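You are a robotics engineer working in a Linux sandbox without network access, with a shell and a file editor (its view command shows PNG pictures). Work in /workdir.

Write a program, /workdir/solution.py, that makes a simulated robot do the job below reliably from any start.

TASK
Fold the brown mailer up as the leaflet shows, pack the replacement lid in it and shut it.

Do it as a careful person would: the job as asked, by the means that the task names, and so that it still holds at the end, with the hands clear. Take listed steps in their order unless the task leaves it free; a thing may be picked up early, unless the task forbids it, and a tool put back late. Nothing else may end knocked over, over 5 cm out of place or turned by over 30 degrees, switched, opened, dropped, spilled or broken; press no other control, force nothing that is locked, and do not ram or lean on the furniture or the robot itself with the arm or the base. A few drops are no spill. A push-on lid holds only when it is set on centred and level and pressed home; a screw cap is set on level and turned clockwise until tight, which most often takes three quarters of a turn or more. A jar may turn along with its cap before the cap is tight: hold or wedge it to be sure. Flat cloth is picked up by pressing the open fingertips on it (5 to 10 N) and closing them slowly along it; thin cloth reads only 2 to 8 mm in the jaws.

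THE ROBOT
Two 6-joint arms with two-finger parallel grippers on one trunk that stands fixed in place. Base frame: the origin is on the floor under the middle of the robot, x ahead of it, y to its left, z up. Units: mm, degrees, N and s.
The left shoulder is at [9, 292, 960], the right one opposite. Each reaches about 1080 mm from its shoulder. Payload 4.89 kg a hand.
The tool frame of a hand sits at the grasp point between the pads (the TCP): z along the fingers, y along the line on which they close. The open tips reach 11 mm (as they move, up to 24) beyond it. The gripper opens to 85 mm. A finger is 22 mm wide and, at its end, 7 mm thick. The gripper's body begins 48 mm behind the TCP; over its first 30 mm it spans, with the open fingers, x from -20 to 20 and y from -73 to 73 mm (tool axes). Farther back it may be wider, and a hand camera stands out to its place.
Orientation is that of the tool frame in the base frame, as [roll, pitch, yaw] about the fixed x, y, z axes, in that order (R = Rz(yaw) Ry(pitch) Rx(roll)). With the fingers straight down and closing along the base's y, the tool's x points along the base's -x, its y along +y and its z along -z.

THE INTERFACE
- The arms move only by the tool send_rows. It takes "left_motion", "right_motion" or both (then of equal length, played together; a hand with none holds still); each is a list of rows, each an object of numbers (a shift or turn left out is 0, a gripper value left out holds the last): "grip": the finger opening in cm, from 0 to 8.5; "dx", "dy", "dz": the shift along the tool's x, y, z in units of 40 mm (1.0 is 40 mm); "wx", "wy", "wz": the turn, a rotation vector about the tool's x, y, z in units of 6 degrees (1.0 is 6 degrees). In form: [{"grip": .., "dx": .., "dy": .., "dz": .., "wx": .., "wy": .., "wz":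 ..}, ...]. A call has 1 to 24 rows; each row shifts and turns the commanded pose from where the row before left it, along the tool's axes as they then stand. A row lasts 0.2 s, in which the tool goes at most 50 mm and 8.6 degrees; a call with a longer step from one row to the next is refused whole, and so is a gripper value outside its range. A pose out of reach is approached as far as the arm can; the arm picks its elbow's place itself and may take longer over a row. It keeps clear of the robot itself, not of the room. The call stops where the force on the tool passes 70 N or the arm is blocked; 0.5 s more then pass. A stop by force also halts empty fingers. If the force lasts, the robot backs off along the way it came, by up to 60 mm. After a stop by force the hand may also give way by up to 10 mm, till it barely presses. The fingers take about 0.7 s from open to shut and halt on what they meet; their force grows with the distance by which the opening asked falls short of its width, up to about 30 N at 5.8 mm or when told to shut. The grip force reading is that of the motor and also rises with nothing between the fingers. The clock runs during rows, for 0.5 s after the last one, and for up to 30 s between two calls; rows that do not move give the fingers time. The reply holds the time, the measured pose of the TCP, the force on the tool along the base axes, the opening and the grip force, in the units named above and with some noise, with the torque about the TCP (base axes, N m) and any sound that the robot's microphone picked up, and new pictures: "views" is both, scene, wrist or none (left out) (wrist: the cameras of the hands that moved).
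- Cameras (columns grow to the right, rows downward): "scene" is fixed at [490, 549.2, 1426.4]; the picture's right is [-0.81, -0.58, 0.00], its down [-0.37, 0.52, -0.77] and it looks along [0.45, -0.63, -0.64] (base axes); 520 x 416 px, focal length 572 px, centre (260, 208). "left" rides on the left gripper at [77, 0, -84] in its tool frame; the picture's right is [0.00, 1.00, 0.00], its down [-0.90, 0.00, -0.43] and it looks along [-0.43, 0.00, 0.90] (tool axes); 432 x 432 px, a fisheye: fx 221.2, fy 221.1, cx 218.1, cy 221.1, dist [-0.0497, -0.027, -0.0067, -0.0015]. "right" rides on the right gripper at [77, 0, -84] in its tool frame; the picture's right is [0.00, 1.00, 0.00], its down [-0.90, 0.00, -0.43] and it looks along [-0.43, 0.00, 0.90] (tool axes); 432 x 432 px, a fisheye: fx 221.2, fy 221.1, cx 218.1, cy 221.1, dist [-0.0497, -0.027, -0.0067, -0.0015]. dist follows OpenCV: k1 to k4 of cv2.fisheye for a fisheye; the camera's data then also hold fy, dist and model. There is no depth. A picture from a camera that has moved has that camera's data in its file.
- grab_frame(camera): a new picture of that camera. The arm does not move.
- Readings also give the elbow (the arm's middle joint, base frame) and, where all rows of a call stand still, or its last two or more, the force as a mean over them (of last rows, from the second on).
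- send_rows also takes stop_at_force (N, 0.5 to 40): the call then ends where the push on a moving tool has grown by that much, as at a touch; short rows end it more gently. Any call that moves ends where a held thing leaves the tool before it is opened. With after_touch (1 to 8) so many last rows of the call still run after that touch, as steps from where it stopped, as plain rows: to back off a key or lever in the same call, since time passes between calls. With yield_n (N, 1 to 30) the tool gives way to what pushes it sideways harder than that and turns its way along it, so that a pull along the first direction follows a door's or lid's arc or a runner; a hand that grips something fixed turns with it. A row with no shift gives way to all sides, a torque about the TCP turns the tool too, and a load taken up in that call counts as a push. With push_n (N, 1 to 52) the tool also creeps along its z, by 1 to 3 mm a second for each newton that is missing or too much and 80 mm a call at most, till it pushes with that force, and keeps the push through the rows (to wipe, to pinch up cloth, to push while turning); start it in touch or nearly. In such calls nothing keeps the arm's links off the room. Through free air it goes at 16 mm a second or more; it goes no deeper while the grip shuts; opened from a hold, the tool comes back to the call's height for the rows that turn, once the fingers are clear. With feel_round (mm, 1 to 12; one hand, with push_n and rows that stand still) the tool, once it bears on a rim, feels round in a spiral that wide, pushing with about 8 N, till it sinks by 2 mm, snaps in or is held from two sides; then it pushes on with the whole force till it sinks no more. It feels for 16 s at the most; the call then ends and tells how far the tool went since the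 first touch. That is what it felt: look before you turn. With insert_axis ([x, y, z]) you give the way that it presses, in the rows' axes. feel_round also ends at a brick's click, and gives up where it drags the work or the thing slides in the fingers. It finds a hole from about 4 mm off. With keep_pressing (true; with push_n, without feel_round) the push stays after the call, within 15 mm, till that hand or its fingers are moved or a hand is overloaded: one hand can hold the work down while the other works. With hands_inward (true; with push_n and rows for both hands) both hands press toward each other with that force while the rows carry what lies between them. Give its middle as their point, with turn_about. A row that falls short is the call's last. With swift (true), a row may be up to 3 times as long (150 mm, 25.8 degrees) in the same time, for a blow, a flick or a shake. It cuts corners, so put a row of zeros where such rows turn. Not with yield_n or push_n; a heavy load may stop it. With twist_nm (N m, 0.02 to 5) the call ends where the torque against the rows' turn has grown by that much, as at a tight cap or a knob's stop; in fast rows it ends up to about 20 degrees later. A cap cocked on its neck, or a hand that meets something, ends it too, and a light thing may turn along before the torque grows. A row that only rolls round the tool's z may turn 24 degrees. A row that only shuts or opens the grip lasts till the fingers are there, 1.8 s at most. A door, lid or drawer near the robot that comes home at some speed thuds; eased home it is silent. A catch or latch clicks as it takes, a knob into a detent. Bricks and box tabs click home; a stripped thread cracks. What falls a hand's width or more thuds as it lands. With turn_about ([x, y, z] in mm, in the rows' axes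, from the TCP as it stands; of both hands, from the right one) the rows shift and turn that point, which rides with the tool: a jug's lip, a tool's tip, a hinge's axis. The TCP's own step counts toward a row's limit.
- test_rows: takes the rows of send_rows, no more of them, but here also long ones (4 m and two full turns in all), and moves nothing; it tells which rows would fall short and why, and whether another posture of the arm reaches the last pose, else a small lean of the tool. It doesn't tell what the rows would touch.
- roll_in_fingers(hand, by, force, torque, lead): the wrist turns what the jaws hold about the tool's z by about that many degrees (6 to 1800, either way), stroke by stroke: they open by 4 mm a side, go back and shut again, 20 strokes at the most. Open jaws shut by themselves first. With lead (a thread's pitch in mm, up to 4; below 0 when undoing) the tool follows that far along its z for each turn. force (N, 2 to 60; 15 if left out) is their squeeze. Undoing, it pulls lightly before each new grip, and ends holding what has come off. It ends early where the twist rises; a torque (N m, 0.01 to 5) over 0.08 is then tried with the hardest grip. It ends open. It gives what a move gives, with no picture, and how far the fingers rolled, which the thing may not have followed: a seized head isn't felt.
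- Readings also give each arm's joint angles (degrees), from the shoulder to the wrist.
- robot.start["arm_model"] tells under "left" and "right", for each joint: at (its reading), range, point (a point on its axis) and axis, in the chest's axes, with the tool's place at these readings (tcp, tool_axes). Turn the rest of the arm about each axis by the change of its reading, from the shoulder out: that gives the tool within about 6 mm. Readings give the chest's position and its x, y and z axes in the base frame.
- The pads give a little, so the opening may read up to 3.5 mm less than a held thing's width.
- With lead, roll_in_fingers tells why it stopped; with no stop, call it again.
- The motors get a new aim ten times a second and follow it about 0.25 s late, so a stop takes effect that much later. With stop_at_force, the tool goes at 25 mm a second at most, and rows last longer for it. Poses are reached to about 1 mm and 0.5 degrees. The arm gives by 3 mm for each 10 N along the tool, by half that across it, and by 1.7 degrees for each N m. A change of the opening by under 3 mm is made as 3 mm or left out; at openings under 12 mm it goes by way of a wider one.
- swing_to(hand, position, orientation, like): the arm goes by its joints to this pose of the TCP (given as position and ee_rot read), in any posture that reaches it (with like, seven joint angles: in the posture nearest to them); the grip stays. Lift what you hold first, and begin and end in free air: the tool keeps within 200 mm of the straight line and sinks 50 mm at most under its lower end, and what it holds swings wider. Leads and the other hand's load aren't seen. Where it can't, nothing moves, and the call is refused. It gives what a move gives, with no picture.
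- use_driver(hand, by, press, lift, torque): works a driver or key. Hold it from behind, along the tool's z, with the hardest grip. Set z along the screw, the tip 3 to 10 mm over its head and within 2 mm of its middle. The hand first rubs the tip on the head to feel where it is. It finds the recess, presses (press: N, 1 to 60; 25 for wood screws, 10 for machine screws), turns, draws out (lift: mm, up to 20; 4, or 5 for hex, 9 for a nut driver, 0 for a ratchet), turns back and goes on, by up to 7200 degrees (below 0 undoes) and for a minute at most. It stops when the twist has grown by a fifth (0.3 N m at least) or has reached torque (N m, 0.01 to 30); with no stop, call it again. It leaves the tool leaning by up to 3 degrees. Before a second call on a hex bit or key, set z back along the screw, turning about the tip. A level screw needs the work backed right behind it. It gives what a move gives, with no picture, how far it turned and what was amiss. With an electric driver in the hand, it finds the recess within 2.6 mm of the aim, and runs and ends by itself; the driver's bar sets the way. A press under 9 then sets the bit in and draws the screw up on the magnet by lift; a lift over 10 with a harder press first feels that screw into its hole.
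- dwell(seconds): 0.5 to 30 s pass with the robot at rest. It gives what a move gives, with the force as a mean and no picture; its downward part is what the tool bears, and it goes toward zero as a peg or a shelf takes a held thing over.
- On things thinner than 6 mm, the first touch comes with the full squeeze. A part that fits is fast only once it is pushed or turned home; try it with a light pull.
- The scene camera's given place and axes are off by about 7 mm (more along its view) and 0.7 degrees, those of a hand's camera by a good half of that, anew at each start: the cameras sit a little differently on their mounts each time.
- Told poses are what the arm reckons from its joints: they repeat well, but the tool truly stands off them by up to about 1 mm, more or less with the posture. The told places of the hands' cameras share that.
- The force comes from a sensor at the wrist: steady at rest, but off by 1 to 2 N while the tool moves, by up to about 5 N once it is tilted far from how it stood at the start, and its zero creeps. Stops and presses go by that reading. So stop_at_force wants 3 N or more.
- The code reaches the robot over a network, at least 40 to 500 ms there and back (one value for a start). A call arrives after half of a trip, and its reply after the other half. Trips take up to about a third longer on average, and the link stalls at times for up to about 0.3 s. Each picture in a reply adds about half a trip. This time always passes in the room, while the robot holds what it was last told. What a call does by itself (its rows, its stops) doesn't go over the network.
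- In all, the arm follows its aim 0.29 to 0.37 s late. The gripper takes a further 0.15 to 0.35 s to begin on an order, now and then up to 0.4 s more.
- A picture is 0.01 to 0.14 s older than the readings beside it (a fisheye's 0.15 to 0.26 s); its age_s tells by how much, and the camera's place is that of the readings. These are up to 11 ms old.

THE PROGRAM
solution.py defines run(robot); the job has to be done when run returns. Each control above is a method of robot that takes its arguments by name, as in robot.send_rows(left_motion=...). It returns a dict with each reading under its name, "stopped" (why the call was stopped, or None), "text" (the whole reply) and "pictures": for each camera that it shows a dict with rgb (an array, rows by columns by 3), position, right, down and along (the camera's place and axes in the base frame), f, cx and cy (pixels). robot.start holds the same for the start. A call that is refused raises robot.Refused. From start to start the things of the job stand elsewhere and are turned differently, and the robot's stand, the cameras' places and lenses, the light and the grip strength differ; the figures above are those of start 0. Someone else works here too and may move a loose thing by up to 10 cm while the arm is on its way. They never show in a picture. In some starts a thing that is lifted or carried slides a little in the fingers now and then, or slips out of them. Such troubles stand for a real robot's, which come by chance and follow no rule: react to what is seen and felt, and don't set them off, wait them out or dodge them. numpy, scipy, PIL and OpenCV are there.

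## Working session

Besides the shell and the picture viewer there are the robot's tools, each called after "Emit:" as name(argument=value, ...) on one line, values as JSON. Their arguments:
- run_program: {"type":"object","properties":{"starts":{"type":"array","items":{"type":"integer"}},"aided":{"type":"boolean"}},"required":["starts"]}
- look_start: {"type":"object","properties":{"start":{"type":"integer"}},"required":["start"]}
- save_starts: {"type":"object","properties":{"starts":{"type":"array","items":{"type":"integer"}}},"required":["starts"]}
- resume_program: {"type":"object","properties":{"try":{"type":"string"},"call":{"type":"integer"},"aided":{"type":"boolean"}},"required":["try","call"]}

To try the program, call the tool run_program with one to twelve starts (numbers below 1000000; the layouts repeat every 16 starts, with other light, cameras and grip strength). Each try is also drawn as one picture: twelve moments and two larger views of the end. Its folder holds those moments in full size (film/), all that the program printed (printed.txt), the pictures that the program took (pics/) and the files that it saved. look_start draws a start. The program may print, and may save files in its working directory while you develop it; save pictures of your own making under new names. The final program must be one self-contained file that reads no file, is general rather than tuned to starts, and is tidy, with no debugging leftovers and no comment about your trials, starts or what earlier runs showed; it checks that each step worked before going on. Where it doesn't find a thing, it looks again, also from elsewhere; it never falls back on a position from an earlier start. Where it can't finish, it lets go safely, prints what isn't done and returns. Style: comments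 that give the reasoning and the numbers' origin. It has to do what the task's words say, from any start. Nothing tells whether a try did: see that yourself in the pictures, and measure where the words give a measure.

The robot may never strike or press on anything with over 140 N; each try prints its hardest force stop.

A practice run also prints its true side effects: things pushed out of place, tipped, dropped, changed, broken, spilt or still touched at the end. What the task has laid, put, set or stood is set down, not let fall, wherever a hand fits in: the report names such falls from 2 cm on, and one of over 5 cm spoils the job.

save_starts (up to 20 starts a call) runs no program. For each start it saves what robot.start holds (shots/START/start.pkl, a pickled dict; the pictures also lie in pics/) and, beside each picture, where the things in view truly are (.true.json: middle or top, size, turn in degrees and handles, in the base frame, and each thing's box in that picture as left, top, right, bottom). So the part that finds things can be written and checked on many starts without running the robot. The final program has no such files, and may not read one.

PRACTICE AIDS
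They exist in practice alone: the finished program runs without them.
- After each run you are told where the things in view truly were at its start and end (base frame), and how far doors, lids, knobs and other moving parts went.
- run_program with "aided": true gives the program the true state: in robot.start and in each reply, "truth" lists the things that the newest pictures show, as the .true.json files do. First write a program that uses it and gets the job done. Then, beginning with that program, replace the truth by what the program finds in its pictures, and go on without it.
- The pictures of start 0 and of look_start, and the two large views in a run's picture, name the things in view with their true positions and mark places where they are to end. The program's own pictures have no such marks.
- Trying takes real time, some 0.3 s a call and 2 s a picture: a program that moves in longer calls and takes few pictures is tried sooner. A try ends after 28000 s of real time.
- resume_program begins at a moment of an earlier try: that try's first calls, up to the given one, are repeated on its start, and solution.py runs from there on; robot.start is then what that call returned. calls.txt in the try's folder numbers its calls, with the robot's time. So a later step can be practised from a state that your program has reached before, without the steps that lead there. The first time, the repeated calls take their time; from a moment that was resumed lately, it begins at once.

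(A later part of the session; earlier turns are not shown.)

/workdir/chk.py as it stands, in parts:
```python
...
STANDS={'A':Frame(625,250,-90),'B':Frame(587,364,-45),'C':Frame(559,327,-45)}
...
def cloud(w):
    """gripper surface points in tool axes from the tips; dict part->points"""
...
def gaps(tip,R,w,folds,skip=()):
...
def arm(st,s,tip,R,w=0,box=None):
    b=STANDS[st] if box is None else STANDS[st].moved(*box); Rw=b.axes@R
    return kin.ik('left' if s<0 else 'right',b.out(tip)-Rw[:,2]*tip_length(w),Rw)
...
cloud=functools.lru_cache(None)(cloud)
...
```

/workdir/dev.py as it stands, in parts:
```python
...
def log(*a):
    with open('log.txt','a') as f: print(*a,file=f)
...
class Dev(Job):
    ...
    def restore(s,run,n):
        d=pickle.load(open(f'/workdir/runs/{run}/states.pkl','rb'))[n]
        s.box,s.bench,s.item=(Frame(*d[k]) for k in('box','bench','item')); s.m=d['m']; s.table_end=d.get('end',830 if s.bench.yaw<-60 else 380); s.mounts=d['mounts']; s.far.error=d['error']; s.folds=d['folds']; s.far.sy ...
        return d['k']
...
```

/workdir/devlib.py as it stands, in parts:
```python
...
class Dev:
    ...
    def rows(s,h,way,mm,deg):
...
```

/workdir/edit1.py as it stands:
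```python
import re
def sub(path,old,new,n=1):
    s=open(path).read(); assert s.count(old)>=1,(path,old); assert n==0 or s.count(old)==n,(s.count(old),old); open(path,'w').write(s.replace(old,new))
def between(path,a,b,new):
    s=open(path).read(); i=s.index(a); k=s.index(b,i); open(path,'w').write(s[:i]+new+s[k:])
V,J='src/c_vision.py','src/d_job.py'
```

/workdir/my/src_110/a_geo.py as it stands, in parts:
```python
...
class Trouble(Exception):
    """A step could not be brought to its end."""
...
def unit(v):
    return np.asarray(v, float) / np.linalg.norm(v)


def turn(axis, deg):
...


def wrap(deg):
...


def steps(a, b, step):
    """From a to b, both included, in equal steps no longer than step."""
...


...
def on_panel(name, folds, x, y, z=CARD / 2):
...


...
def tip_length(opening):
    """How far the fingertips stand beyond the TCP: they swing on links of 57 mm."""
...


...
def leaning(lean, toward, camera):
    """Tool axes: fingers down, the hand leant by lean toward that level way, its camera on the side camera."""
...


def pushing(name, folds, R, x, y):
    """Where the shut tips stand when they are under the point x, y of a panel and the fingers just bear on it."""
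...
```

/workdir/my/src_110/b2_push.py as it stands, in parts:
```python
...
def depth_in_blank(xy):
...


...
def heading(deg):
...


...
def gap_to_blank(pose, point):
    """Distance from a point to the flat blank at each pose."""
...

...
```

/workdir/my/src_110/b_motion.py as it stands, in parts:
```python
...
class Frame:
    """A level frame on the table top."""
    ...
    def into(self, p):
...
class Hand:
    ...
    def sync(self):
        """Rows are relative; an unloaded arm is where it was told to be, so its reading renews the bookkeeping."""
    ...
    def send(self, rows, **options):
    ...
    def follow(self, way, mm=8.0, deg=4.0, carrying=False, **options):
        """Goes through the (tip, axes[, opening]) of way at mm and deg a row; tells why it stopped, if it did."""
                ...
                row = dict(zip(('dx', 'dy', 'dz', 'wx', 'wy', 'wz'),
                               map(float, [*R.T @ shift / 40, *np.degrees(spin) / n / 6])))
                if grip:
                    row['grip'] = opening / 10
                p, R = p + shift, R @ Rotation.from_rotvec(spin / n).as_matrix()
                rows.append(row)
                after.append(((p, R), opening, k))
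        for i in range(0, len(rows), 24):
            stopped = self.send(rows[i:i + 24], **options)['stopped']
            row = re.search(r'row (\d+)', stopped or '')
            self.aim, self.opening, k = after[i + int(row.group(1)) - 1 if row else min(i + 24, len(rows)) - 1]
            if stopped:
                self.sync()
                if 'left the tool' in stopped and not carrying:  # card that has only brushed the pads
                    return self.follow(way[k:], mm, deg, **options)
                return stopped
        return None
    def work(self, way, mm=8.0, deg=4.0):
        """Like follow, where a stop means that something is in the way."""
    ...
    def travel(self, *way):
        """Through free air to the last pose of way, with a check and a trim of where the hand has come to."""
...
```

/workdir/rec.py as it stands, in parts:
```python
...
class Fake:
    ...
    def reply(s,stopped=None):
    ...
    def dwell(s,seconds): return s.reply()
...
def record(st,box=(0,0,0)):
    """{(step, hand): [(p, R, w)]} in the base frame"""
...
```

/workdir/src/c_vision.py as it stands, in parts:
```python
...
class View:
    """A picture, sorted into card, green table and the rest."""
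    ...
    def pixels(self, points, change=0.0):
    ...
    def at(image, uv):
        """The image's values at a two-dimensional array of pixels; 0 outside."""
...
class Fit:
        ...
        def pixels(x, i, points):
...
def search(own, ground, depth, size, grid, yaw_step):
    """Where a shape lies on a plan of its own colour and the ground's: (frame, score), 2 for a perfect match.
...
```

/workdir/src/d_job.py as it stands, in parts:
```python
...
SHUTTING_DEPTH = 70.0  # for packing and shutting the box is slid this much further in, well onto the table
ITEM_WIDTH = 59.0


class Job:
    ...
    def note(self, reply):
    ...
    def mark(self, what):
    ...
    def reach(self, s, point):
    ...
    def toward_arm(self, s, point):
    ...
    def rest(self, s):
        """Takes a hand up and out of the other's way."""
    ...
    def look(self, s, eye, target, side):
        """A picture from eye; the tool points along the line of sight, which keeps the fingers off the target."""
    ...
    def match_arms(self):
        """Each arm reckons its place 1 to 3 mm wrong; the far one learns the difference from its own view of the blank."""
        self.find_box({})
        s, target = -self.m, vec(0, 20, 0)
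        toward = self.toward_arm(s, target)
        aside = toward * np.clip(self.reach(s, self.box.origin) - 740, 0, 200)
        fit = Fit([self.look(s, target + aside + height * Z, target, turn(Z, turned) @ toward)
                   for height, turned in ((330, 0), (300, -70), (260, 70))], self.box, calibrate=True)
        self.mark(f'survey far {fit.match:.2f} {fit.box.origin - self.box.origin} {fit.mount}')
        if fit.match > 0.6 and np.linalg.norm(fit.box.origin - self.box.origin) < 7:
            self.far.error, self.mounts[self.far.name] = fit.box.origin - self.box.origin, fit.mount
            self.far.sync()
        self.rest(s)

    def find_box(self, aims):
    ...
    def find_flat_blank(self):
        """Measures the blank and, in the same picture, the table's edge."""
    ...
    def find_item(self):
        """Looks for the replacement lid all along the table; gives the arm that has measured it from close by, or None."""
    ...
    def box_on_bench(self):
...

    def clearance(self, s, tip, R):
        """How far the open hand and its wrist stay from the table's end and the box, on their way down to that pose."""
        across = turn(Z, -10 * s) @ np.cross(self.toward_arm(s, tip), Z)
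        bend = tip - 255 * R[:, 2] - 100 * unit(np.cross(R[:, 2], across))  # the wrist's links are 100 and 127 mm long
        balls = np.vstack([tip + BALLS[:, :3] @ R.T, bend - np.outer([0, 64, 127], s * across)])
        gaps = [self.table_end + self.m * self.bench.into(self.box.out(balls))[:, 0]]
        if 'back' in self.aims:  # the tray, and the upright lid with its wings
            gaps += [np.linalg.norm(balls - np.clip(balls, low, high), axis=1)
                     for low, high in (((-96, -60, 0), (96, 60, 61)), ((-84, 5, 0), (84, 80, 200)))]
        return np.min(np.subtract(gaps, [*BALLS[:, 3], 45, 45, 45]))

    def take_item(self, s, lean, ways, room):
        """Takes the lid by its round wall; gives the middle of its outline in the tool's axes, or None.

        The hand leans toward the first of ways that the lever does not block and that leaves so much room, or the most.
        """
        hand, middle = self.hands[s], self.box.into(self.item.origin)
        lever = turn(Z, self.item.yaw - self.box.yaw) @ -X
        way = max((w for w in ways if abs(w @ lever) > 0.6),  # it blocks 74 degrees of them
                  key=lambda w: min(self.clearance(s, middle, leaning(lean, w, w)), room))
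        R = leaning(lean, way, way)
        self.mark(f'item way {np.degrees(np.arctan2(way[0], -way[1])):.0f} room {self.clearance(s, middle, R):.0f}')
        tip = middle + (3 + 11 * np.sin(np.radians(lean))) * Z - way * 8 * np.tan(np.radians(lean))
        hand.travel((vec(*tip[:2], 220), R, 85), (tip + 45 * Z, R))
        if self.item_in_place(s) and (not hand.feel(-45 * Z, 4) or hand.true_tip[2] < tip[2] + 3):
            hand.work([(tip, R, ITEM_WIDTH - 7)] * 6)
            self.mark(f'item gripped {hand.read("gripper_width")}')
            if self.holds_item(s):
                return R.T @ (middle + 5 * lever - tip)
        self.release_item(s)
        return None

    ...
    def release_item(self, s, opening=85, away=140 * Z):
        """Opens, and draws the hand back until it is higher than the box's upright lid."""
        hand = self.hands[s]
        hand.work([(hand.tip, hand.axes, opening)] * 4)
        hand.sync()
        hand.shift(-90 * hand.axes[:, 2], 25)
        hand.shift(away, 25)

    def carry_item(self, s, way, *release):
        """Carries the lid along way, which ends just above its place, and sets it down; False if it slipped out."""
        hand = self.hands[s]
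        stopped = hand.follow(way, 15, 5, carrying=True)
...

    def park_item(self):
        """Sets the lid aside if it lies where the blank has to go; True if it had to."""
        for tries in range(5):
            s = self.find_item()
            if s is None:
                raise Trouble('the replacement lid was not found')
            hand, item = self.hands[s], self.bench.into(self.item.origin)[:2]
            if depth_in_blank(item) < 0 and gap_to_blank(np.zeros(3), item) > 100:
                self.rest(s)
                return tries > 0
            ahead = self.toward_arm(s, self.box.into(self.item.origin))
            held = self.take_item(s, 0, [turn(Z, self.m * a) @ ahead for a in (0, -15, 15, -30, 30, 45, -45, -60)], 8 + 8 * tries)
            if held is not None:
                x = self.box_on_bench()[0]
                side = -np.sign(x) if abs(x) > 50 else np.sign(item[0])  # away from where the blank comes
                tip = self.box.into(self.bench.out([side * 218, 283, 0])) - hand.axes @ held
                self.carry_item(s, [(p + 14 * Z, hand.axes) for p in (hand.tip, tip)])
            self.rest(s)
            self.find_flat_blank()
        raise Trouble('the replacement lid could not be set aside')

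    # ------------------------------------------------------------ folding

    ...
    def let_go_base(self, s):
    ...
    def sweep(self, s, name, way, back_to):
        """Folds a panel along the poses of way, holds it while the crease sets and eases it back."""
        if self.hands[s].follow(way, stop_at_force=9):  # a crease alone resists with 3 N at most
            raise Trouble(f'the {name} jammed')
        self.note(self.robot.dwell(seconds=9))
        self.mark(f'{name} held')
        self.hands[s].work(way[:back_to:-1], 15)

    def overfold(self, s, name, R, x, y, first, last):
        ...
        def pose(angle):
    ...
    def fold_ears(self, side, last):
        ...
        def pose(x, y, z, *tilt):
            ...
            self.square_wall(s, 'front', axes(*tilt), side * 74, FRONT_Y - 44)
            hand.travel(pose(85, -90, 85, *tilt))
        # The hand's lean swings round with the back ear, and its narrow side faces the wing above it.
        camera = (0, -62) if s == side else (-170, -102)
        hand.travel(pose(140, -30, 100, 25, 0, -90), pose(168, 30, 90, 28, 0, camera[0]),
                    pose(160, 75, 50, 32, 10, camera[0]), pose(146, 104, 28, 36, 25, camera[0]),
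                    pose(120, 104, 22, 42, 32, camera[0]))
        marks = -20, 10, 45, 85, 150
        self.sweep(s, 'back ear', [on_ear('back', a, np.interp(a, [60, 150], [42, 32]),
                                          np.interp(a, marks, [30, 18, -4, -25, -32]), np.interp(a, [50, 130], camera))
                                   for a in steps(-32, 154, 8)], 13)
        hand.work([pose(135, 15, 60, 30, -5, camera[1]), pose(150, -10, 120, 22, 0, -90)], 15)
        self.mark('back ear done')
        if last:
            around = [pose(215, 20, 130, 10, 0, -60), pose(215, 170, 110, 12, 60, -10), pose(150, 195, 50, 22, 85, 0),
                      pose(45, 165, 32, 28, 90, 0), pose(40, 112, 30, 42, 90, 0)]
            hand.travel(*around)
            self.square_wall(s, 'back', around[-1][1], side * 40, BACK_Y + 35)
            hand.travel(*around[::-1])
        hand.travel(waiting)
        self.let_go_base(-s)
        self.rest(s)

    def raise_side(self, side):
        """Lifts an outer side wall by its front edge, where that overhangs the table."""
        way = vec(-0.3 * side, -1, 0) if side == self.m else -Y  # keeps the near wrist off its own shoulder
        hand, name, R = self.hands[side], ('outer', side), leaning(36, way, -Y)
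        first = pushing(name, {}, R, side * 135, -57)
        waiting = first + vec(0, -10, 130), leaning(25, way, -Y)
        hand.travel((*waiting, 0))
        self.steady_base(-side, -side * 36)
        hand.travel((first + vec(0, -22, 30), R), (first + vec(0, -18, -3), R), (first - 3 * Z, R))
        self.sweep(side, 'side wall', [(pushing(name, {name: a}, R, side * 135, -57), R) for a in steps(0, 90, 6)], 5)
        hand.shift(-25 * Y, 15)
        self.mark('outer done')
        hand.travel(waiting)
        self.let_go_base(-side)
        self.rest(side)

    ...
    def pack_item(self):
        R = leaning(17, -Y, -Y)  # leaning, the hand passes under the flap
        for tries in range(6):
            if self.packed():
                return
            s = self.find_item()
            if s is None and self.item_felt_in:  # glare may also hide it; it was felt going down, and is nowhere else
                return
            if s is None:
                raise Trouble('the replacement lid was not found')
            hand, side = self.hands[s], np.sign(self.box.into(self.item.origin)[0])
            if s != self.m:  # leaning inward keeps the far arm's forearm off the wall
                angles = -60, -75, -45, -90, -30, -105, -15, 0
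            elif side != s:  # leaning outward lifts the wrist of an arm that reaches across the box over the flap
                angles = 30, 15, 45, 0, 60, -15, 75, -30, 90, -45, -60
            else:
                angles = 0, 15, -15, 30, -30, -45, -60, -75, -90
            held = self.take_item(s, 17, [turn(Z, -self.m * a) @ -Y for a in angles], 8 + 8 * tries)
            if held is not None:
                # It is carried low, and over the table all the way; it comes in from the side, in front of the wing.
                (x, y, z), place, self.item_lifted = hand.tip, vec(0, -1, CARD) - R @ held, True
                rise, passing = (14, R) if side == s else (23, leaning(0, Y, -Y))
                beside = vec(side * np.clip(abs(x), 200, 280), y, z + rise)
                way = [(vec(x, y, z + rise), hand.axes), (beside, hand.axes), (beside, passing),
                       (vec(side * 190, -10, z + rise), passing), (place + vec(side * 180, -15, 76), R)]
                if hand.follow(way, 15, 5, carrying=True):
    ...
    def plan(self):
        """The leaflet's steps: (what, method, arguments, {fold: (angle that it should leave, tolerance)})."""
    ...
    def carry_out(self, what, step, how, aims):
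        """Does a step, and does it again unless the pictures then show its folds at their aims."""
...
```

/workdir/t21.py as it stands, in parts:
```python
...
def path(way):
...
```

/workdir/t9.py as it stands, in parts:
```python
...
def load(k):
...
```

```bash
cd /workdir && cat runs/116*/log.txt; grep -E "DONE|FAILED|READY|trouble" runs/111_start265/log.txt | cut -c1-220; grep -n "out of reach" -r runs/111_start265/ | cut -c1-400 | head; ls runs/111_start265; cat kin.py
```

```text
C (-30, -6, 0) 3 left 20 {"robot's body"} [-140 -106   30] [-89  19  25] [-89  19  25] [-118   20   33]
C (-15, -6, 0) 3 left 4 {"robot's body"} [-110   22   22] [-105   20   23] [-99  19  24] [-110   22   22]
#128 READY bench [553.5 327.9 740. ] -44.68279267621943
#210 DONE 0 raising the ba | m 0.91 0.57 0.55 0.54 | err [-1.3 -2.2  0.3] | bench [-2.6 -4.9  0.1] | back=88(89) lid=-8(-10) flap=2(3) Lbe=-30(-28) Rbe=-30(-28)
#252 DONE 1 raising the fr | m 0.86 0.86 0.73 0.72 | err [-1.1 -2.   0.2] | bench [-2.3 -4.4  0.4] | front=87(87) Lfe=-11(-11) Rfe=-11(-11)
#298 DONE 2 folding the fi | m 0.91 0.91 0.88 0.84 | err [-1.3 -2.3  0.3] | bench [-2.8 -4.5  0.4] | Rfe=88(91) Rbe=88(92) front=79(79) back=78(78)
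#365 DONE 3 folding the ot | m 0.93 0.93 0.90 0.87 | err [-1.4 -2.4  0.2] | bench [-2.5 -6.  -1.2] | Lfe=85(90) Lbe=93(41) front=85(84) back=89(90)
#400 trouble lost 0.64: off [0.9 2.5] -0.8 | Lbe=60 Lfe=90 Lo=40 Rbe=92 Rfe=77 back=65 flap=3 front=84 lid=-10 | l F[0 1 0] w0.0 r F[-1  0  1] w0.0
#409 trouble lost 0.65: off [1.5 1.9] -0.4 | Lbe=60 Lfe=90 Lo=40 Rbe=92 Rfe=77 back=65 flap=3 front=84 lid=-10 | l F[0 1 0] w0.0 r F[-1  0  0] w0.0
#419 DONE 4 raising a side | m 0.67 0.65 0.65 0.65 | err [-1.3 -1.9  0.2] | bench [-2.9 -5.2 -1.7] | Lo=41(40)
#459 trouble lost 0.70: off [1.7 1.8] 1.0 | Lbe=60 Lfe=86 Lo=40 Rbe=92 Rfe=88 back=65 flap=3 front=86 lid=-10 | l F[0 1 0] w0.0 r F[-1  0  0] w0.0
#468 trouble lost 0.63: off [1.8 1.9] -0.3 | Lbe=60 Lfe=86 Lo=40 Rbe=92 Rfe=88 back=65 flap=3 front=86 lid=-10 | l F[0 1 0] w0.0 r F[-1  0  1] w0.0
#476 DONE 5 raising a side | m 0.65 0.68 0.68 0.64 | err [-1.6 -2.1  0.3] | bench [-2.9 -5.5 -0.4] | Ro=46(46)
#621 trouble the tabs of a side wall did not click home: off [4.4 0.9] -0.5 | Lbe=52 Lfe=72 Lo=17 Rbe=92 Rfe=90 Ri=73 Ro=52 back=80 front=85 lid=-9 | l F[-1 -1 -1] w46.4 r F[ 3 -2 34] w0.0
#641 FAILED 6 rolling a side | m 0.70 0.91 0.91 0.74 | err [-1.3 -1.2  0.4] | bench [  0.7 -21.5   0.2] | Ro=49(51) Rt=42(?) Ri=42(72) front=84(84) back=78(77)
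#758 trouble the tabs of a side wall did not click home: off [1.6 1. ] 0.1 | Lbe=48 Lfe=73 Lo=8 Rbe=89 Rfe=89 Ri=73 Ro=50 back=86 front=86 lid=-9 | l F[ 0 -1  0] w46.1 r F[ 6 -2 33] w0.0
#774 FAILED 6 rolling a side | m 0.71 0.89 0.92 0.75 | err [-0.8 -1.5  0.3] | bench [  1.8 -37.1   1.6] | Ro=49(50) Rt=42(?) Ri=42(72) front=86(86) back=84(84)
#777 trouble strayed 2 -37 2: off [0.8 1.5] -0.3 | Lbe=48 Lfe=73 Lo=11 Rfe=89 Ri=72 back=84 flap=2 front=86 lid=-9 | l F[0 0 0] w0.0 r F[-1  0  1] w0.0
#922 trouble the tabs of a side wall did not click home: off [2.7 1.3] 0.3 | Lbe=47 Lfe=74 Lo=9 Rbe=89 Rfe=89 Ri=73 Ro=51 back=86 front=86 lid=-9 | l F[ 0 -1 -1] w46.1 r F[ 5 -1 33] w0.0
#942 FAILED 6 rolling a side | m 0.71 0.89 0.92 0.75 | err [-0.9 -1.4  0.3] | bench [  0.3 -17.6   2. ] | Ro=49(50) Rt=44(35) Ri=45(73) front=85(86) back=84(84)
#1067 trouble the tabs of a side wall did not click home: off [2.5 1.4] 0.1 | Lbe=46 Lfe=74 Lo=9 Rbe=89 Rfe=89 Ri=73 Ro=51 back=85 front=85 lid=-9 | l F[-1 -1 -1] w46.4 r F[ 5 -2 33] w0.0
#1085 FAILED 6 rolling a side | m 0.70 0.91 0.92 0.75 | err [-1.1 -1.1  0.4] | bench [  2.1 -31.6   3.3] | Ro=49(50) Rt=42(?) Ri=42(73) front=85(85) back=84(84)
#1088 trouble: off [1.1 1. ] -0.4 | Lbe=46 Lfe=74 Lo=10 Rfe=89 Ri=73 back=84 flap=2 front=85 lid=-9 | l F[ 0 -1  0] w0.0 r F[-1  0  2] w0.0
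runs/111_start265/log.txt:29:   TEXT left hand out of reach, approached as far as the arm can: row 2 (row 2: the arm would meet the robot's body; short by 3.0 mm and 3.0 degrees)
runs/111_start265/log.txt:30:   TEXT left hand out of reach, approached as far as the arm can: row 2 (row 2: the arm would meet the robot's body; short by 5.0 mm and 1.0 degrees)
calls.txt
data.pkl
film
film.png
log.txt
pics
printed.txt
solution.py
states.pkl
import numpy as np
from devlib import *
SG={'left':1,'right':-1}
def ik(h,p,R):
    """points of the arm for the start branch; returns dict or None"""
    s=SG[h]; B=np.array([60,420*s,960.]); z=R[:,2]; W=p-242*z
    d=W-B; r=np.hypot(d[0],d[1])
    if r<140: return None
    az=np.arctan2(d[1],d[0])+s*np.arcsin(134/r)
    f=np.array([np.cos(az),np.sin(az),0]); lat=np.array([-f[1],f[0],0]); inb=-s*lat
    a5=np.cross(z,lat); n=np.linalg.norm(a5)
    if n<0.2: return None
    a5/=n            # wrist-2 axis, pointing from wrist 1 to wrist 2
    W2=W-100*a5; W1=W2-127*inb
    q=W1-B; x=q@f; y=q[2]; L=np.hypot(x,y)
    if L>816.5 or L<40: return dict(ok=False,L=L)
    flex=np.arccos(np.clip((L*L-425**2-392.2**2)/(2*425*392.2),-1,1))
    el=np.arctan2(y,x)+np.arctan2(392.2*np.sin(flex),425+392.2*np.cos(flex))
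    E=B+425*(np.cos(el)*f+np.array([0,0,np.sin(el)]))
    q2=90-np.degrees(el); q7=np.degrees(np.arctan2(R[:,1]@a5,-(R[:,0]@a5)))*-s
    caps=[(B+138*inb,E+138*inb,58,'upper'),(E+150*inb,E-40*inb,58,'elbow'),(E+7*inb,W1,45,'fore'),(W1-20*inb,W2,45,'w1'),(W2-20*a5,W,45,'w2'),(W-20*z,p-100*z,42,'w3'),
      (p-68*z+45*R[:,1],p-68*z-45*R[:,1],25,'link'),(p-60*z,p+10*z,15,'fing'),(p-97*z,p-97*z+80*R[:,0],22,'cam')]
    return dict(ok=np.degrees(flex)<=164 and -95<=q2<=112,L=L,flex=np.degrees(flex),q1=-s*np.degrees(az),q2=q2,q7=q7,caps=caps,E=E+138*inb,W=W,W1=W1)
def segd(a,b,c,d):
    t=np.linspace(0,1,13)[:,None]; P=a+(b-a)*t; u=d-c
    k=np.clip((P-c)@u/(u@u),0,1)[:,None]
    return np.linalg.norm(P-c-k*u,axis=1).min()
def clear(A,B):
    return min((segd(a,b,c,d)-r-q,n,m) for a,b,r,n in A['caps'] for c,d,q,m in B['caps'])
def low(A): return min((min(a[2],b[2])-r-740,n) for a,b,r,n in A['caps'] if n not in('fing',))
if __name__=='__main__':
    import pickle
    for k in (0,3,5):
        s=pickle.load(open('shots/%d/start.pkl'%k,'rb'))
        for h in SG:
            a=ik(h,np.array(s[h+'_position']),rpy(s[h+'_ee_rot']))
            print(h,s[h+'_joint angles'],s[h+'_elbow'],'|',np.array([a['q1'],a['q2'],a['flex'],a['q7']]),a['E'])
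```

```bash
cd /workdir && cat > t40.py <<'EOF'
from chk import *
side=-1; mirror=vec(side,1,1)
def axes(lean, toward, camera=-100): return leaning(lean, mirror * [*heading(toward), 0], mirror * [*heading(camera), 0])
def on_ear(wall, angle, *tilt):
    name, R = (f'{wall} ear', side), axes(*tilt)
    x, y = np.interp(angle, [45, 90], [131, 127]), np.interp(angle, [45, 90], [71, 78])
    folds = {wall: np.interp(angle, [90, 150], [89, 81]), name: angle}
    return pushing(name, folds, R, side * x, y if wall == 'back' else -y), R, folds
marks=-20,10,45,85,150; camera=(0,-62)
for lab,L in (('old',([60,150],[42,32])),('new',([45,100],[42,30])),('new2',([30,90],[42,30]))):
    print(lab)
    for a in steps(-32,154,8)[6::2]:
        tip,R,f=on_ear('back',a,np.interp(a,*L),np.interp(a,marks,[30,18,-4,-25,-32]),np.interp(a,[50,130],camera))
        for lid in (-10,):
            F={'front':87,'lid':lid,('front ear',-1):89,('front ear',1):89,('back ear',1):89,**f}
            g=[x for x in gaps(tip,R,0,F) if not(x[1]=='fing' and x[2] in('Lbe','Lo','base'))][:3]
            A=arm('C',-1,tip,R,0,(-15,-6,0))
            print('%4.0f'%a,np.round(tip),'lean %.0f'%np.interp(a,*L),' '.join('%s-%s %.0f'%(p,n,x) for x,p,n in g),'| L %.0f flex %.0f'%(A['L'],A['flex']), 'W',np.round(A['W']-[60,420,960]),'r %.0f'%np.hypot(*(A['W']-[60,420,960])[:2]))
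EOF
python3 t40.py
```

```text
old
  14 [-133.   58.   16.] lean 42 fing-Lt 11 fing-Li 16 link-Lbe 16 | L 280 flex 140 W [343. 202.  -7.] r 398
  30 [-132.   48.   16.] lean 42 fing-Lt 12 fing-Li 16 link-Lbe 18 | L 234 flex 147 W [311. 178.  -6.] r 358
  46 [-128.   37.   16.] lean 42 fing-Lt 15 link-Lbe 19 fing-Li 20 | L 191 flex 153 W [285. 146.  -6.] r 320
  61 [-120.   28.   19.] lean 42 link-Lbe 21 fing-Lt 22 fing-Li 28 | L 161 flex 158 W [270. 113.  -3.] r 293
  76 [-110.   22.   22.] lean 40 fing-Lfe 19 link-Lbe 23 fing-back 28 | L 149 flex 160 W [266.  78.   4.] r 277
  92 [-99.  19.  24.] lean 38 fing-Lfe 12 link-Lfe 22 link-Lbe 25 | L 152 flex 159 W [272.  52.  12.] r 277
 108 [-89.  19.  25.] lean 37 fing-Lfe 4 link-Lfe 12 link-front 23 | L 163 flex 157 W [283.  38.  18.] r 286
 123 [-78.  22.  26.] lean 35 fing-Lfe 5 link-Lfe 11 fing-back 23 | L 178 flex 155 W [298.  26.  24.] r 299
 138 [-69.  27.  27.] lean 33 fing-Lfe 13 link-Lfe 14 fing-back 19 | L 195 flex 153 W [314.  17.  29.] r 314
 154 [-61.  35.  27.] lean 32 fing-back 12 link-Lw 16 link-Lfe 18 | L 211 flex 150 W [329.  13.  32.] r 329
new
  14 [-133.   58.   16.] lean 42 fing-Lt 11 fing-Li 16 link-Lbe 16 | L 280 flex 140 W [343. 202.  -7.] r 398
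  30 [-132.   48.   16.] lean 42 fing-Lt 12 fing-Li 16 link-Lbe 18 | L 234 flex 147 W [311. 178.  -6.] r 358
  46 [-128.   37.   16.] lean 42 fing-Lt 15 link-Lbe 19 fing-Li 20 | L 191 flex 153 W [285. 146.  -6.] r 320
  61 [-120.   28.   19.] lean 39 link-Lbe 21 fing-Lt 23 link-Lw 27 | L 169 flex 157 W [280. 108.   7.] r 300
  76 [-111.   22.   21.] lean 35 fing-Lfe 20 link-Lbe 22 link-Lw 24 | L 163 flex 157 W [282.  71.  19.] r 291
  92 [-101.   19.   24.] lean 32 fing-Lfe 12 link-Lfe 21 link-Lw 22 | L 172 flex 156 W [295.  44.  30.] r 298
 108 [-90.  19.  25.] lean 30 fing-Lfe 4 link-Lfe 12 link-Lbe 23 | L 185 flex 154 W [307.  30.  35.] r 309
 123 [-79.  21.  26.] lean 30 fing-Lfe 7 link-Lfe 13 link-Lbe 23 | L 194 flex 153 W [316.  21.  36.] r 316
 138 [-69.  27.  27.] lean 30 fing-Lfe 15 link-Lfe 16 fing-back 19 | L 206 flex 151 W [326.  14.  37.] r 326
 154 [-61.  35.  27.] lean 30 fing-back 12 link-Lw 15 link-back 18 | L 218 flex 149 W [336.  11.  37.] r 337
new2
  14 [-133.   58.   16.] lean 42 fing-Lt 11 fing-Li 16 link-Lbe 16 | L 280 flex 140 W [343. 202.  -7.] r 398
  30 [-132.   48.   16.] lean 42 fing-Lt 12 fing-Li 16 link-Lbe 18 | L 234 flex 147 W [311. 178.  -6.] r 358
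  46 [-129.   37.   16.] lean 39 fing-Lt 15 link-Lbe 19 fing-Li 20 | L 196 flex 153 W [293. 139.   3.] r 325
  61 [-121.   28.   19.] lean 36 link-Lbe 20 fing-Lt 23 link-Lw 25 | L 176 flex 156 W [288. 103.  14.] r 306
  76 [-111.   23.   21.] lean 33 fing-Lfe 20 link-Lbe 22 link-Lw 22 | L 170 flex 156 W [291.  67.  25.] r 298
  92 [-101.   19.   24.] lean 30 fing-Lfe 13 link-Lw 21 link-Lfe 21 | L 178 flex 155 W [301.  42.  34.] r 304
 108 [-90.  19.  25.] lean 30 fing-Lfe 4 link-Lfe 12 link-Lbe 23 | L 185 flex 154 W [307.  30.  35.] r 309
 123 [-79.  21.  26.] lean 30 fing-Lfe 7 link-Lfe 13 link-Lbe 23 | L 194 flex 153 W [316.  21.  36.] r 316
 138 [-69.  27.  27.] lean 30 fing-Lfe 15 link-Lfe 16 fing-back 19 | L 206 flex 151 W [326.  14.  37.] r 326
 154 [-61.  35.  27.] lean 30 fing-back 12 link-Lw 15 link-back 18 | L 218 flex 149 W [336.  11.  37.] r 337
```

```bash
cd /workdir && for d in runs/09[4-9]* runs/1[01]*; do n=$(grep -c "out of reach" $d/log.txt 2>/dev/null); [ "$n" != "0" ] && [ -n "$n" ] && echo "$d $n" && grep -B1 "out of reach" $d/log.txt | cut -c1-200 | head -8; done 2>/dev/null | head -120; sed -n 330,345p runs/111_start265/calls.txt | cut -c1-260
```

```text
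runs/094_start253 1
   item [ -0.6  -0.6 -10. ] at [288.  293.4]
   TEXT left hand out of reach, approached as far as the arm can: row 11 (row 11: joint 3 at its end (1 is at the shoulder); short by 7.0 mm and 8.0 degrees)
runs/096_start250 9
   MOVED replacement lid [767.0, 253.0, 756.0] [758.0, 255.0, 756.0]
   TEXT left hand out of reach, approached as far as the arm can: row 12 (row 12: joint 3 at its end (1 is at the shoulder); short by 16.0 mm and 6.0 degrees)
   TEXT left hand out of reach, approached as far as the arm can: row 2 (row 2: joint 3 at its end (1 is at the shoulder); short by 10.0 mm and 3.0 degrees)
   TEXT left hand out of reach, approached as far as the arm can: row 1 (row 1: joint 3 at its end (1 is at the shoulder); short by 9.0 mm and 3.0 degrees)
   TEXT left hand out of reach, approached as far as the arm can: row 1 (row 1: joint 3 at its end (1 is at the shoulder); short by 7.0 mm and 2.0 degrees)
#1301 trouble the left hand cannot reach its place: off [ 1.6 -0.7] -0.1 | Li=86 Lo=90 Lt=93 Lw=93 Ri=90 Ro=90 Rt=89 Rw=96 back=91 flap=88 front=90 lid=92 | l F[ 0 -1  0] w0.0 r F[-1  0  0] w36.0
   TEXT left hand out of reach, approached as far as the arm can: row 1 (row 1: joint 3 at its end (1 is at the shoulder); short by 6.0 mm and 0.0 degrees)
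   TEXT left hand out of reach, approached as far as the arm can: row 12 (row 12: joint 3 at its end (1 is at the shoulder); short by 18.0 mm and 7.0 degrees)
runs/097_start250 1
#904 trouble lost 0.34: off [31.5 61.8] 19.8 | Li=86 Lo=90 Lt=93 Lw=96 Ri=86 Ro=90 Rt=93 Rw=96 back=91 flap=54 front=90 lid=-7 | l F[0 0 0] w0.0 r F[-1  0  0] w73.2
   TEXT left hand out of reach, approached as far as the arm can: row 7 (row 7: joint 3 at its end (1 is at the shoulder); short by 11.0 mm and 2.0 degrees)
runs/110_start259 1
#732 item way 60 room 54
   TEXT left hand out of reach, approached as far as the arm can: row 13 (row 13: joint 3 at its end (1 is at the shoulder); short by 4.0 mm and 7.0 degrees)
runs/110_start263 1
#79 item carried True
   TEXT left hand out of reach, approached as far as the arm can: row 6 (row 6: joint 3 at its end (1 is at the shoulder); short by 8.0 mm and 0.0 degrees)
runs/111_start263 20
#717 item way 90 room 5
   TEXT left hand out of reach, approached as far as the arm can: row 11 (row 11: joint 3 at its end (1 is at the shoulder); short by 3.0 mm and 4.0 degrees)
   TEXT left hand out of reach, approached as far as the arm can: row 8 (row 8: joint 3 at its end (1 is at the shoulder); short by 12.0 mm and 4.0 degrees)
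   TEXT left hand out of reach, approached as far as the arm can: row 3 (row 3: joint 3 at its end (1 is at the shoulder); short by 12.0 mm and 4.0 degrees)
   TEXT left hand out of reach, approached as far as the arm can: row 2 (row 2: joint 3 at its end (1 is at the shoulder); short by 12.0 mm and 4.0 degrees)
#724 trouble the left hand cannot reach its place: off [-1.1  2.5] 0.5 | Li=86 Lo=90 Lt=93 Lw=97 Ro=90 Rt=91 Rw=96 back=91 flap=54 front=90 lid=-3 | l F[ 1  0 -1] w84.8 r F[0 0 1] w40.5
   TEXT left hand out of reach, approached as far as the arm can: row 2 (row 2: joint 3 at its end (1 is at the shoulder); short by 11.0 mm and 0.0 degrees)
--
runs/111_start265 2
#305 gain 0.00
   TEXT left hand out of reach, approached as far as the arm can: row 2 (row 2: the arm would meet the robot's body; short by 3.0 mm and 3.0 degrees)
   TEXT left hand out of reach, approached as far as the arm can: row 2 (row 2: the arm would meet the robot's body; short by 5.0 mm and 1.0 degrees)
runs/113_start265 2
   TEXT left hand out of reach, approached as far as the arm can: row 2 (row 2: the arm would meet the robot's body; short by 3.0 mm and 3.0 degrees)
--
left_elbow: [227.9, 575.1, 1319.0]
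left hand out of reach, approached as far as the arm can: row 2 (row 2: the arm would meet the robot's body; short by 3.0 mm and 3.0 degrees)
330 748.6 s dwell
331 750.0 s send_rows
332 754.9 s send_rows
333 760.0 s send_rows
334 761.4 s send_rows
335 762.9 s send_rows
336 764.2 s send_rows
337 765.5 s send_rows
338 769.2 s send_rows
339 770.9 s send_rows
340 775.3 s send_rows
341 776.7 s send_rows
342 778.0 s send_rows
343 779.4 s send_rows
344 781.4 s send_rows
345 782.7 s send_rows
```

```bash
cd /workdir && cat > e.py <<'EOF'
from edit1 import *
sub(J,"np.interp(a, [60, 150], [42, 32])","np.interp(a, [45, 100], [42, 30])")
EOF
python3 e.py && cat > t41.py <<'EOF'
from chk import *
import rec
from PIL import Image
ims=[]
for st in 'ABC':
    o,j=rec.record(st); H=np.full((81,121),200.)
    for (k,h),way in o.items():
        for p,R,w in way:
            tip=p+R[:,2]*tip_length(w)
            if tip[2]>TABLE+160: continue
            P=j.bench.into(tip+np.vstack(list(cloud(float(round(w))).values()))[::3]@R.T)
            i=np.clip(((P[:,1]+200)/10).astype(int),0,80); c=np.clip(((P[:,0]+600)/10).astype(int),0,120)
            np.minimum.at(H,(i,c),P[:,2])
    im=cv2.applyColorMap(np.uint8(np.clip(H,0,120)/120*255),cv2.COLORMAP_JET); im=cv2.resize(im,None,fx=6,fy=6,interpolation=0)
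    px=lambda x,y:(int((x+600)*.6),int((y+200)*.6))
    for p in PANELS.values(): cv2.polylines(im,[np.array([px(*q) for q in p[3]])],True,(255,255,255))
    for q in ((218,283),(-330,200),(-300,260),(-218,283)): cv2.circle(im,px(*q),18,(0,0,0),2)
    ims.append(im[::-1])
cv2.imwrite('my/a.png',np.vstack(ims))
EOF
python3 t41.py
```

```text
(no output)
```

View /workdir/my/a.png

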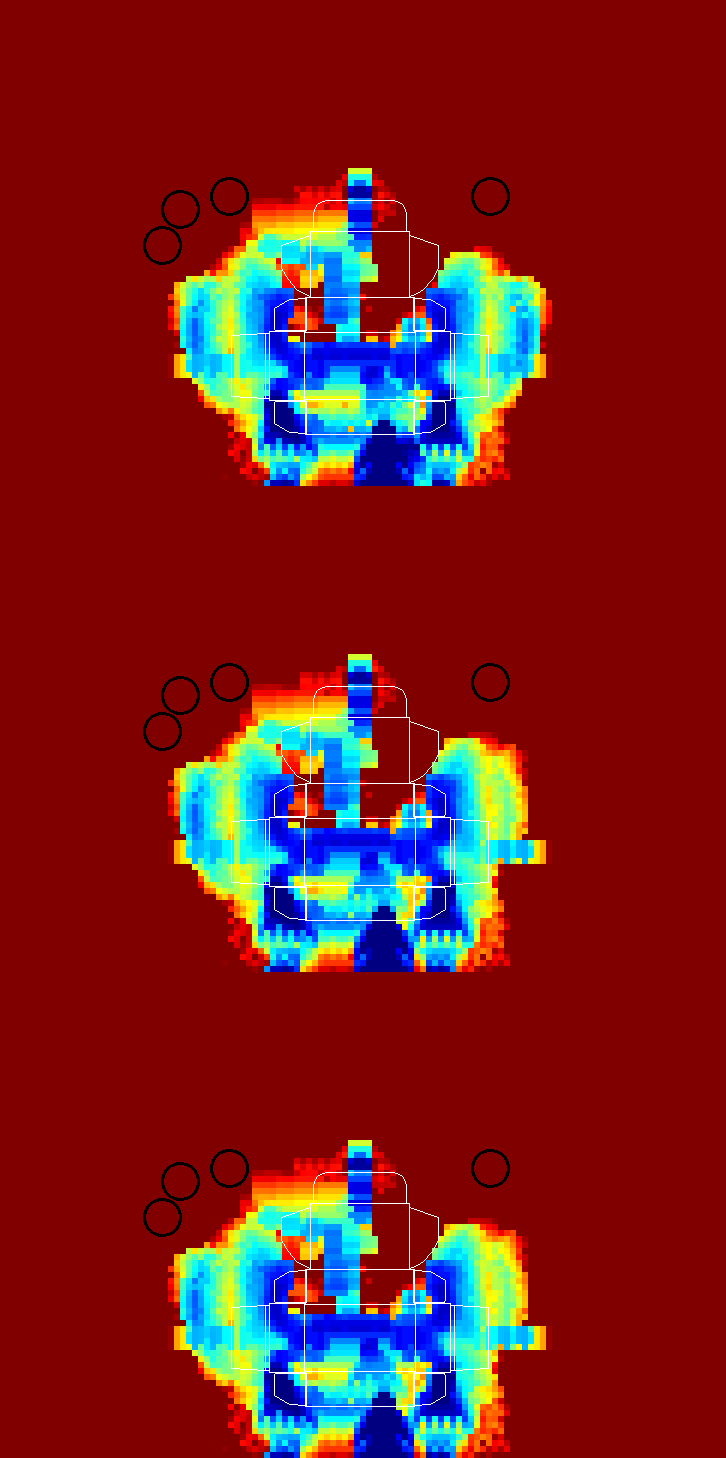

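```bash
cd /workdir && cat > t42.py <<'EOF'
from chk import *
import json
S={**{k:'A' for k in (0,1,2,6,10,11,12,15)},**{k:'B' for k in (3,5,7)},**{k:'C' for k in (4,8,9,13,14)}}
for k in sorted(S,key=lambda k:(S[k],k)):
    T={}
    for f in glob.glob(f'shots/{k}/pics/*.true.json'):
        d=json.load(open(f)); d=d.get('things',d) if isinstance(d,dict) else d
        T.update({t['name']:t for t in d})
    b=STANDS[S[k]]; o=f'{S[k]} {k:2d} '
    for n,t in T.items():
        if 'centre' in t and 'mailer ' not in n: o+=f"| {n[:12]} {np.round(b.into(t['centre']))[:2]} {wrap(t.get('yaw',0)-b.yaw):.0f} {t.get('size') if 'leaf' in n and k<4 else ''}"
    print(o)
EOF
python3 t42.py
```

```text
A  0 | brown mailer [365. 158.] 40 | replacement  [631.  97.] 143 
A  1 | brown mailer [368. 105.] 16 | replacement  [666. 107.] -34 
A  2 | brown mailer [151.  79.] 8 | replacement  [458. 154.] -2 
A  6 | brown mailer [263. 180.] -92 | replacement  [598. 202.] -91 
A 10 | brown mailer [342. 107.] 23 | replacement  [589.  61.] 121 
A 11 | brown mailer [296. 126.] 27 | replacement  [631. 229.] -129 
A 12 | brown mailer [219.  96.] -20 | replacement  [491. 154.] -108 
A 15 | brown mailer [259. 131.] -43 | replacement  [455. 124.] -118 
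B  3 | brown mailer [-135.  151.] 53 | replacement  [83. 64.] -158 
B  5 | brown mailer [-205.   65.] -6 | replacement  [73. 59.] 175 
B  7 | brown mailer [-242.  167.] 43 | replacement  [226.  76.] 46 
C  4 | brown mailer [-152.  161.] -9 
C  8 | brown mailer [-289.  162.] 8 | replacement  [ 6. 43.] 92 
C  9 | brown mailer [-238.   92.] -10 | replacement  [ 43. 129.] -111 
C 13 | brown mailer [-190.  158.] -23 | replacement  [120. 166.] -84 
C 14 | brown mailer [-211.  136.] -42 | replacement  [-19.  67.] -28 
```

```bash
cd /workdir && cat > t43.py <<'EOF'
from chk import *
ims=[]
for r,st in (('111_start263','B'),('111_start264','C'),('111_start265','C'),('111_start269','C'),('110_start259','B'),('110_start260','C')):
    d=pickle.load(open(f'runs/{r}/data.pkl','rb'))
    s=pickle.load(open(f'runs/{r}/states.pkl','rb')); s=s[min(s)]; bench=Frame(*s['bench'])
    import json
    from PIL import Image
    fs=sorted(glob.glob(f'runs/{r}/pics/*left.png'))
    g=np.mgrid[-700:500:3,-60:760:3,0:1].T[0]
    out=[]
    for f in fs[:4]:
        m=json.load(open(f[:-4]+'.json')); 
        p={**m,'rgb':np.array(Image.open(f).convert('RGB'))}
        for k in('position','right','down','along'): p[k]=np.array(p[k],float)
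        v=View('left',p); uv=v.pixels(bench.out(g)); out.append(v.at(v.rgb,uv))
    im=np.uint8(out[1]).copy()
    px=lambda x,y:(int((x+700)/3),int((y+60)/3))
    for q in ((218,283),(-330,200),(-290,260)): cv2.circle(im,px(*q),10,(255,0,0),1)
    ims.append(im[::-1])
Image.fromarray(np.vstack([np.hstack(ims[:3]),np.hstack(ims[3:])])).save('my/a.png')
EOF
python3 t43.py
```

```text
(no output)
```

View /workdir/my/a.png

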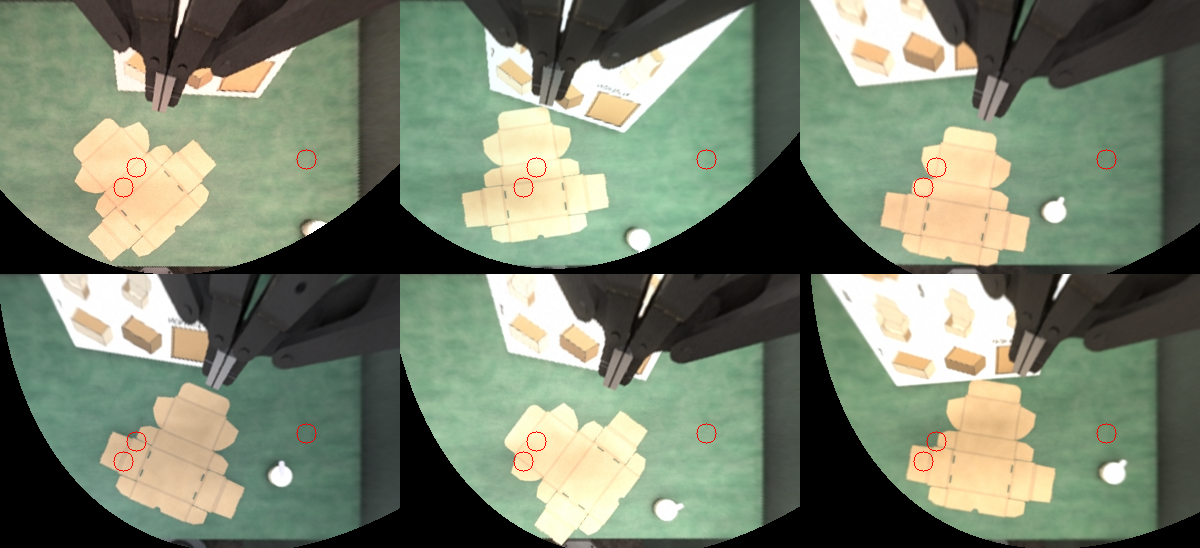

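```bash
cd /workdir && grep -n -B16 "out of reach" runs/111_start265/calls.txt | grep -E "send_rows|left_position|out of|^[0-9]+-time" | cut -c1-200; echo; grep -n -B16 "out of reach" runs/111_start263/calls.txt | grep -E "send_rows|left_position|out of|time" | cut -c1-200 | head -24; sed -n 1,12p runs/111_start263/calls.txt | cut -c1-200;  sed -n 310,332p runs/111_start265/calls.txt | cut -c1-200
```

```text
1 4.5 s send_rows
2 5.6 s send_rows
3 6.6 s send_rows
4 9.0 s send_rows
5 10.6 s dwell
6 10.7 s grab_frame
7 13.6 s send_rows
8 15.1 s dwell
9 15.2 s grab_frame
10 20.1 s send_rows
11 21.6 s dwell
12 21.7 s grab_frame
310 682.4 s send_rows
311 689.2 s send_rows
312 690.7 s send_rows
313 700.5 s dwell
314 703.7 s send_rows
315 705.6 s send_rows
316 707.1 s send_rows
317 708.6 s send_rows
318 709.9 s send_rows
319 711.3 s send_rows
320 712.6 s send_rows
321 716.9 s send_rows
322 718.8 s send_rows
323 721.2 s send_rows
324 722.6 s send_rows
325 724.0 s send_rows
326 729.6 s send_rows
327 730.9 s send_rows
328 737.5 s send_rows
329 738.9 s send_rows
330 748.6 s dwell
331 750.0 s send_rows
332 754.9 s send_rows
```

```bash
cd /workdir && cp -r src my/src_116 && cat > e.py <<'EOF'
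from edit1 import *
M='src/b_motion.py'
between(M,"            stopped = self.send(rows[i:i + 24], **options)['stopped']","        return None\n",'''            reply = self.send(rows[i:i + 24], **options)
            stopped, short = reply['stopped'], re.search(r'out of reach.*?row (\\d+)', reply['text'])
            row = re.search(r'row (\\d+)', stopped) if stopped else short
            self.aim, self.opening, k = after[i + int(row.group(1)) - 1 if row else min(i + 24, len(rows)) - 1]
            if stopped or short:
                self.sync()
                if not stopped:  # a row that falls short ends its call; the arm goes on from where it has come to
                    return self.follow(way[k + 1:], mm, deg, carrying, **options)
                if 'left the tool' in stopped and not carrying:  # card that has only brushed the pads
                    return self.follow(way[k:], mm, deg, **options)
                return stopped
''')
sub(J,'''        if self.hands[s].follow(way, stop_at_force=9):  # a crease alone resists with 3 N at most
            raise Trouble(f'the {name} jammed')
        self.note(self.robot.dwell(seconds=9))
        self.mark(f'{name} held')
        self.hands[s].work(way[:back_to:-1], 15)
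''','''        hand = self.hands[s]
        if hand.follow(way, stop_at_force=9):  # a crease alone resists with 3 N at most
            raise Trouble(f'the {name} jammed')
        self.note(self.robot.dwell(seconds=9))
        self.mark(f'{name} held {hand.true_tip - way[-1][0]}')
        if np.linalg.norm(hand.true_tip - way[-1][0]) > 10:
            raise Trouble(f'the {name} was not folded all the way')
        hand.work(way[:back_to:-1], 15)
''')
sub(J,'''        hand.travel(waiting)
        self.let_go_base(-s)
        self.rest(s)

    def raise_side(''','''        hand.travel(waiting)
        self.let_go_base(-s)
        self.rest(s)
        self.check_ears(side)

    def check_ears(self, side):
        """From above, an ear is card on card; from low down in front, one that still sticks out shows against the table."""
        view = self.look(-self.m, vec(side * 20, -240, 150), vec(side * 20, -90, 0), -Y)
        self.rest(-self.m)
        self.ear_view = view  # DEV
        x, y = np.mgrid[122:139:4, 84:99:4].reshape(2, -1)  # the ear's upper, outer corner
        for name, way in (('front ear', -1), ('back ear', 1)):
            points = [on_panel((name, side), {'front': 85, 'back': 85, (name, side): angle}, side * x, way * y)
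                      for angle in (0, 30, 55)]
            self.mark(f'ears {name} {view.at(view.card, view.pixels(self.box.out(points))).mean(1)*100}')
            if view.at(view.card, view.pixels(self.box.out(points))).mean(1).max() > 0.5:
                raise Trouble(f'a {name} still sticks out')

    def raise_side(''')
# the item
between(J,"    def clearance(self, s, tip, R):","        hand.travel((vec(*tip[:2], 220), R, 85)",'''    def clearance(self, s, tip, R):
        """How far the open hand and its wrist stay from the table's end, the box and full stretch, on their way to a pose."""
        across = turn(Z, -10 * s) @ np.cross(self.toward_arm(s, tip), Z)
        bend = tip - 255 * R[:, 2] - 100 * unit(np.cross(R[:, 2], across))  # the wrist's links are 100 and 127 mm long
        balls = np.vstack([tip + BALLS[:, :3] @ R.T, bend - np.outer([0, 64, 127], s * across)])
        gaps = [self.table_end + self.m * self.bench.into(self.box.out(balls))[:, 0]]
        if 'back' in self.aims:  # the tray, and the upright lid with its wings
            gaps += [np.linalg.norm(balls - np.clip(balls, low, high), axis=1)
                     for low, high in (((-96, -60, 0), (96, 60, 61)), ((-84, 5, 0), (84, 80, 200)))]
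        stretch = self.reach(s, self.box.out(balls[-1]))  # upper arm and forearm are 817 mm long
        return min(np.min(np.subtract(gaps, [*BALLS[:, 3], 45, 45, 45])), 790 - stretch)

    def take_item(self, s, ways, room):
        """Takes the lid by its round wall; gives the middle of its outline in the tool's axes, or None.

        The hand leans toward the first of ways that the lever does not block and that leaves so much room, or the most.
        """
        hand, middle = self.hands[s], self.box.into(self.item.origin)
        lever = turn(Z, self.item.yaw - self.box.yaw) @ -X
        way = max((w for w in ways if abs(w @ lever) > 0.6),  # it blocks 74 degrees of them
                  key=lambda w: min(self.clearance(s, middle, leaning(ITEM_LEAN, w, w)), room))
        R = leaning(ITEM_LEAN, way, way)
        self.mark(f'item way {np.degrees(np.arctan2(way[0], -way[1])):.0f} room {self.clearance(s, middle, R):.0f}')
        tip = middle + 6.2 * Z - 2.4 * way  # the tips' lower corners stay 3 mm off the table
''')
sub(J,"ITEM_WIDTH = 59.0\n","ITEM_WIDTH = 59.0\nITEM_LEAN = 17.0  # a hand that holds the replacement lid leans, so as to pass under the flap\n")
between(J,"    def park_item(self):","            self.rest(s)\n            self.find_flat_blank()",'''    def park_item(self):
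        """Sets the lid aside where need be; True if it had to.

        It has to be off the bench.  Once the blank is there, it also has to be on the side of the arm that is to pack it,
        and out of the way of the hands, which come low as far as 310 mm to the sides and 200 mm to the back.
        """
        for tries in range(5):
            s = self.find_item()
            if s is None:
                raise Trouble('the replacement lid was not found')
            hand, item, blank = self.hands[s], self.bench.into(self.item.origin), self.box_on_bench()[0]
            clear = depth_in_blank(self.box.into(self.item.origin)[:2]) < 0 and gap_to_blank(np.zeros(3), item[:2]) > 100
            if clear and (abs(blank) > 50 or s * item[0] > 350 or s * item[0] > 0 and item[1] > 230):
                self.rest(s)
                return tries > 0
            ahead = self.toward_arm(s, self.box.into(self.item.origin))
            held = self.take_item(s, [turn(Z, self.m * a) @ ahead for a in (0, -15, 15, -30, 30, 45, -45, -60)], 8 + 8 * tries)
            if held is not None:
                place = (-np.sign(blank) * 218, 283, 0) if abs(blank) > 50 else (s * 310, 255, 0)
                tip = self.box.into(self.bench.out(place)) - hand.axes @ held
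                self.carry_item(s, [(p + 14 * Z, hand.axes) for p in (hand.tip, tip)])
''')
sub(J,"        R = leaning(17, -Y, -Y)  # leaning, the hand passes under the flap\n","        R = leaning(ITEM_LEAN, -Y, -Y)\n")
sub(J,"self.take_item(s, 17, [turn","self.take_item(s, [turn")
EOF
python3 e.py && ./build && grep -n "depth_in_blank(item)" my/src_116/d_job.py
cat > solution.py <<'EOF'
import sys; sys.path.insert(0,'/workdir')
from dev import *
from PIL import Image
def run(robot):
    j=Dev(robot); k=j.restore('111_start265',365); j.brief+=('ears',)
    for st in j.plan()[:k]: j.aims.update(st[3])
    for side in (1,-1):
        try: j.check_ears(side)
        except Trouble as e: log('trouble',e)
        Image.fromarray(j.ear_view.picture['rgb']).save(f'ear{side}.png')
    j.only=('ear','trouble','squared')
    j.k=3; j.carry_out(*j.plan()[3]); Image.fromarray(j.ear_view.picture['rgb']).save(f'ear_after.png')
EOF
```

```text
1641 lines; longest 128
381:            if depth_in_blank(item) < 0 and gap_to_blank(np.zeros(3), item) > 100:
```

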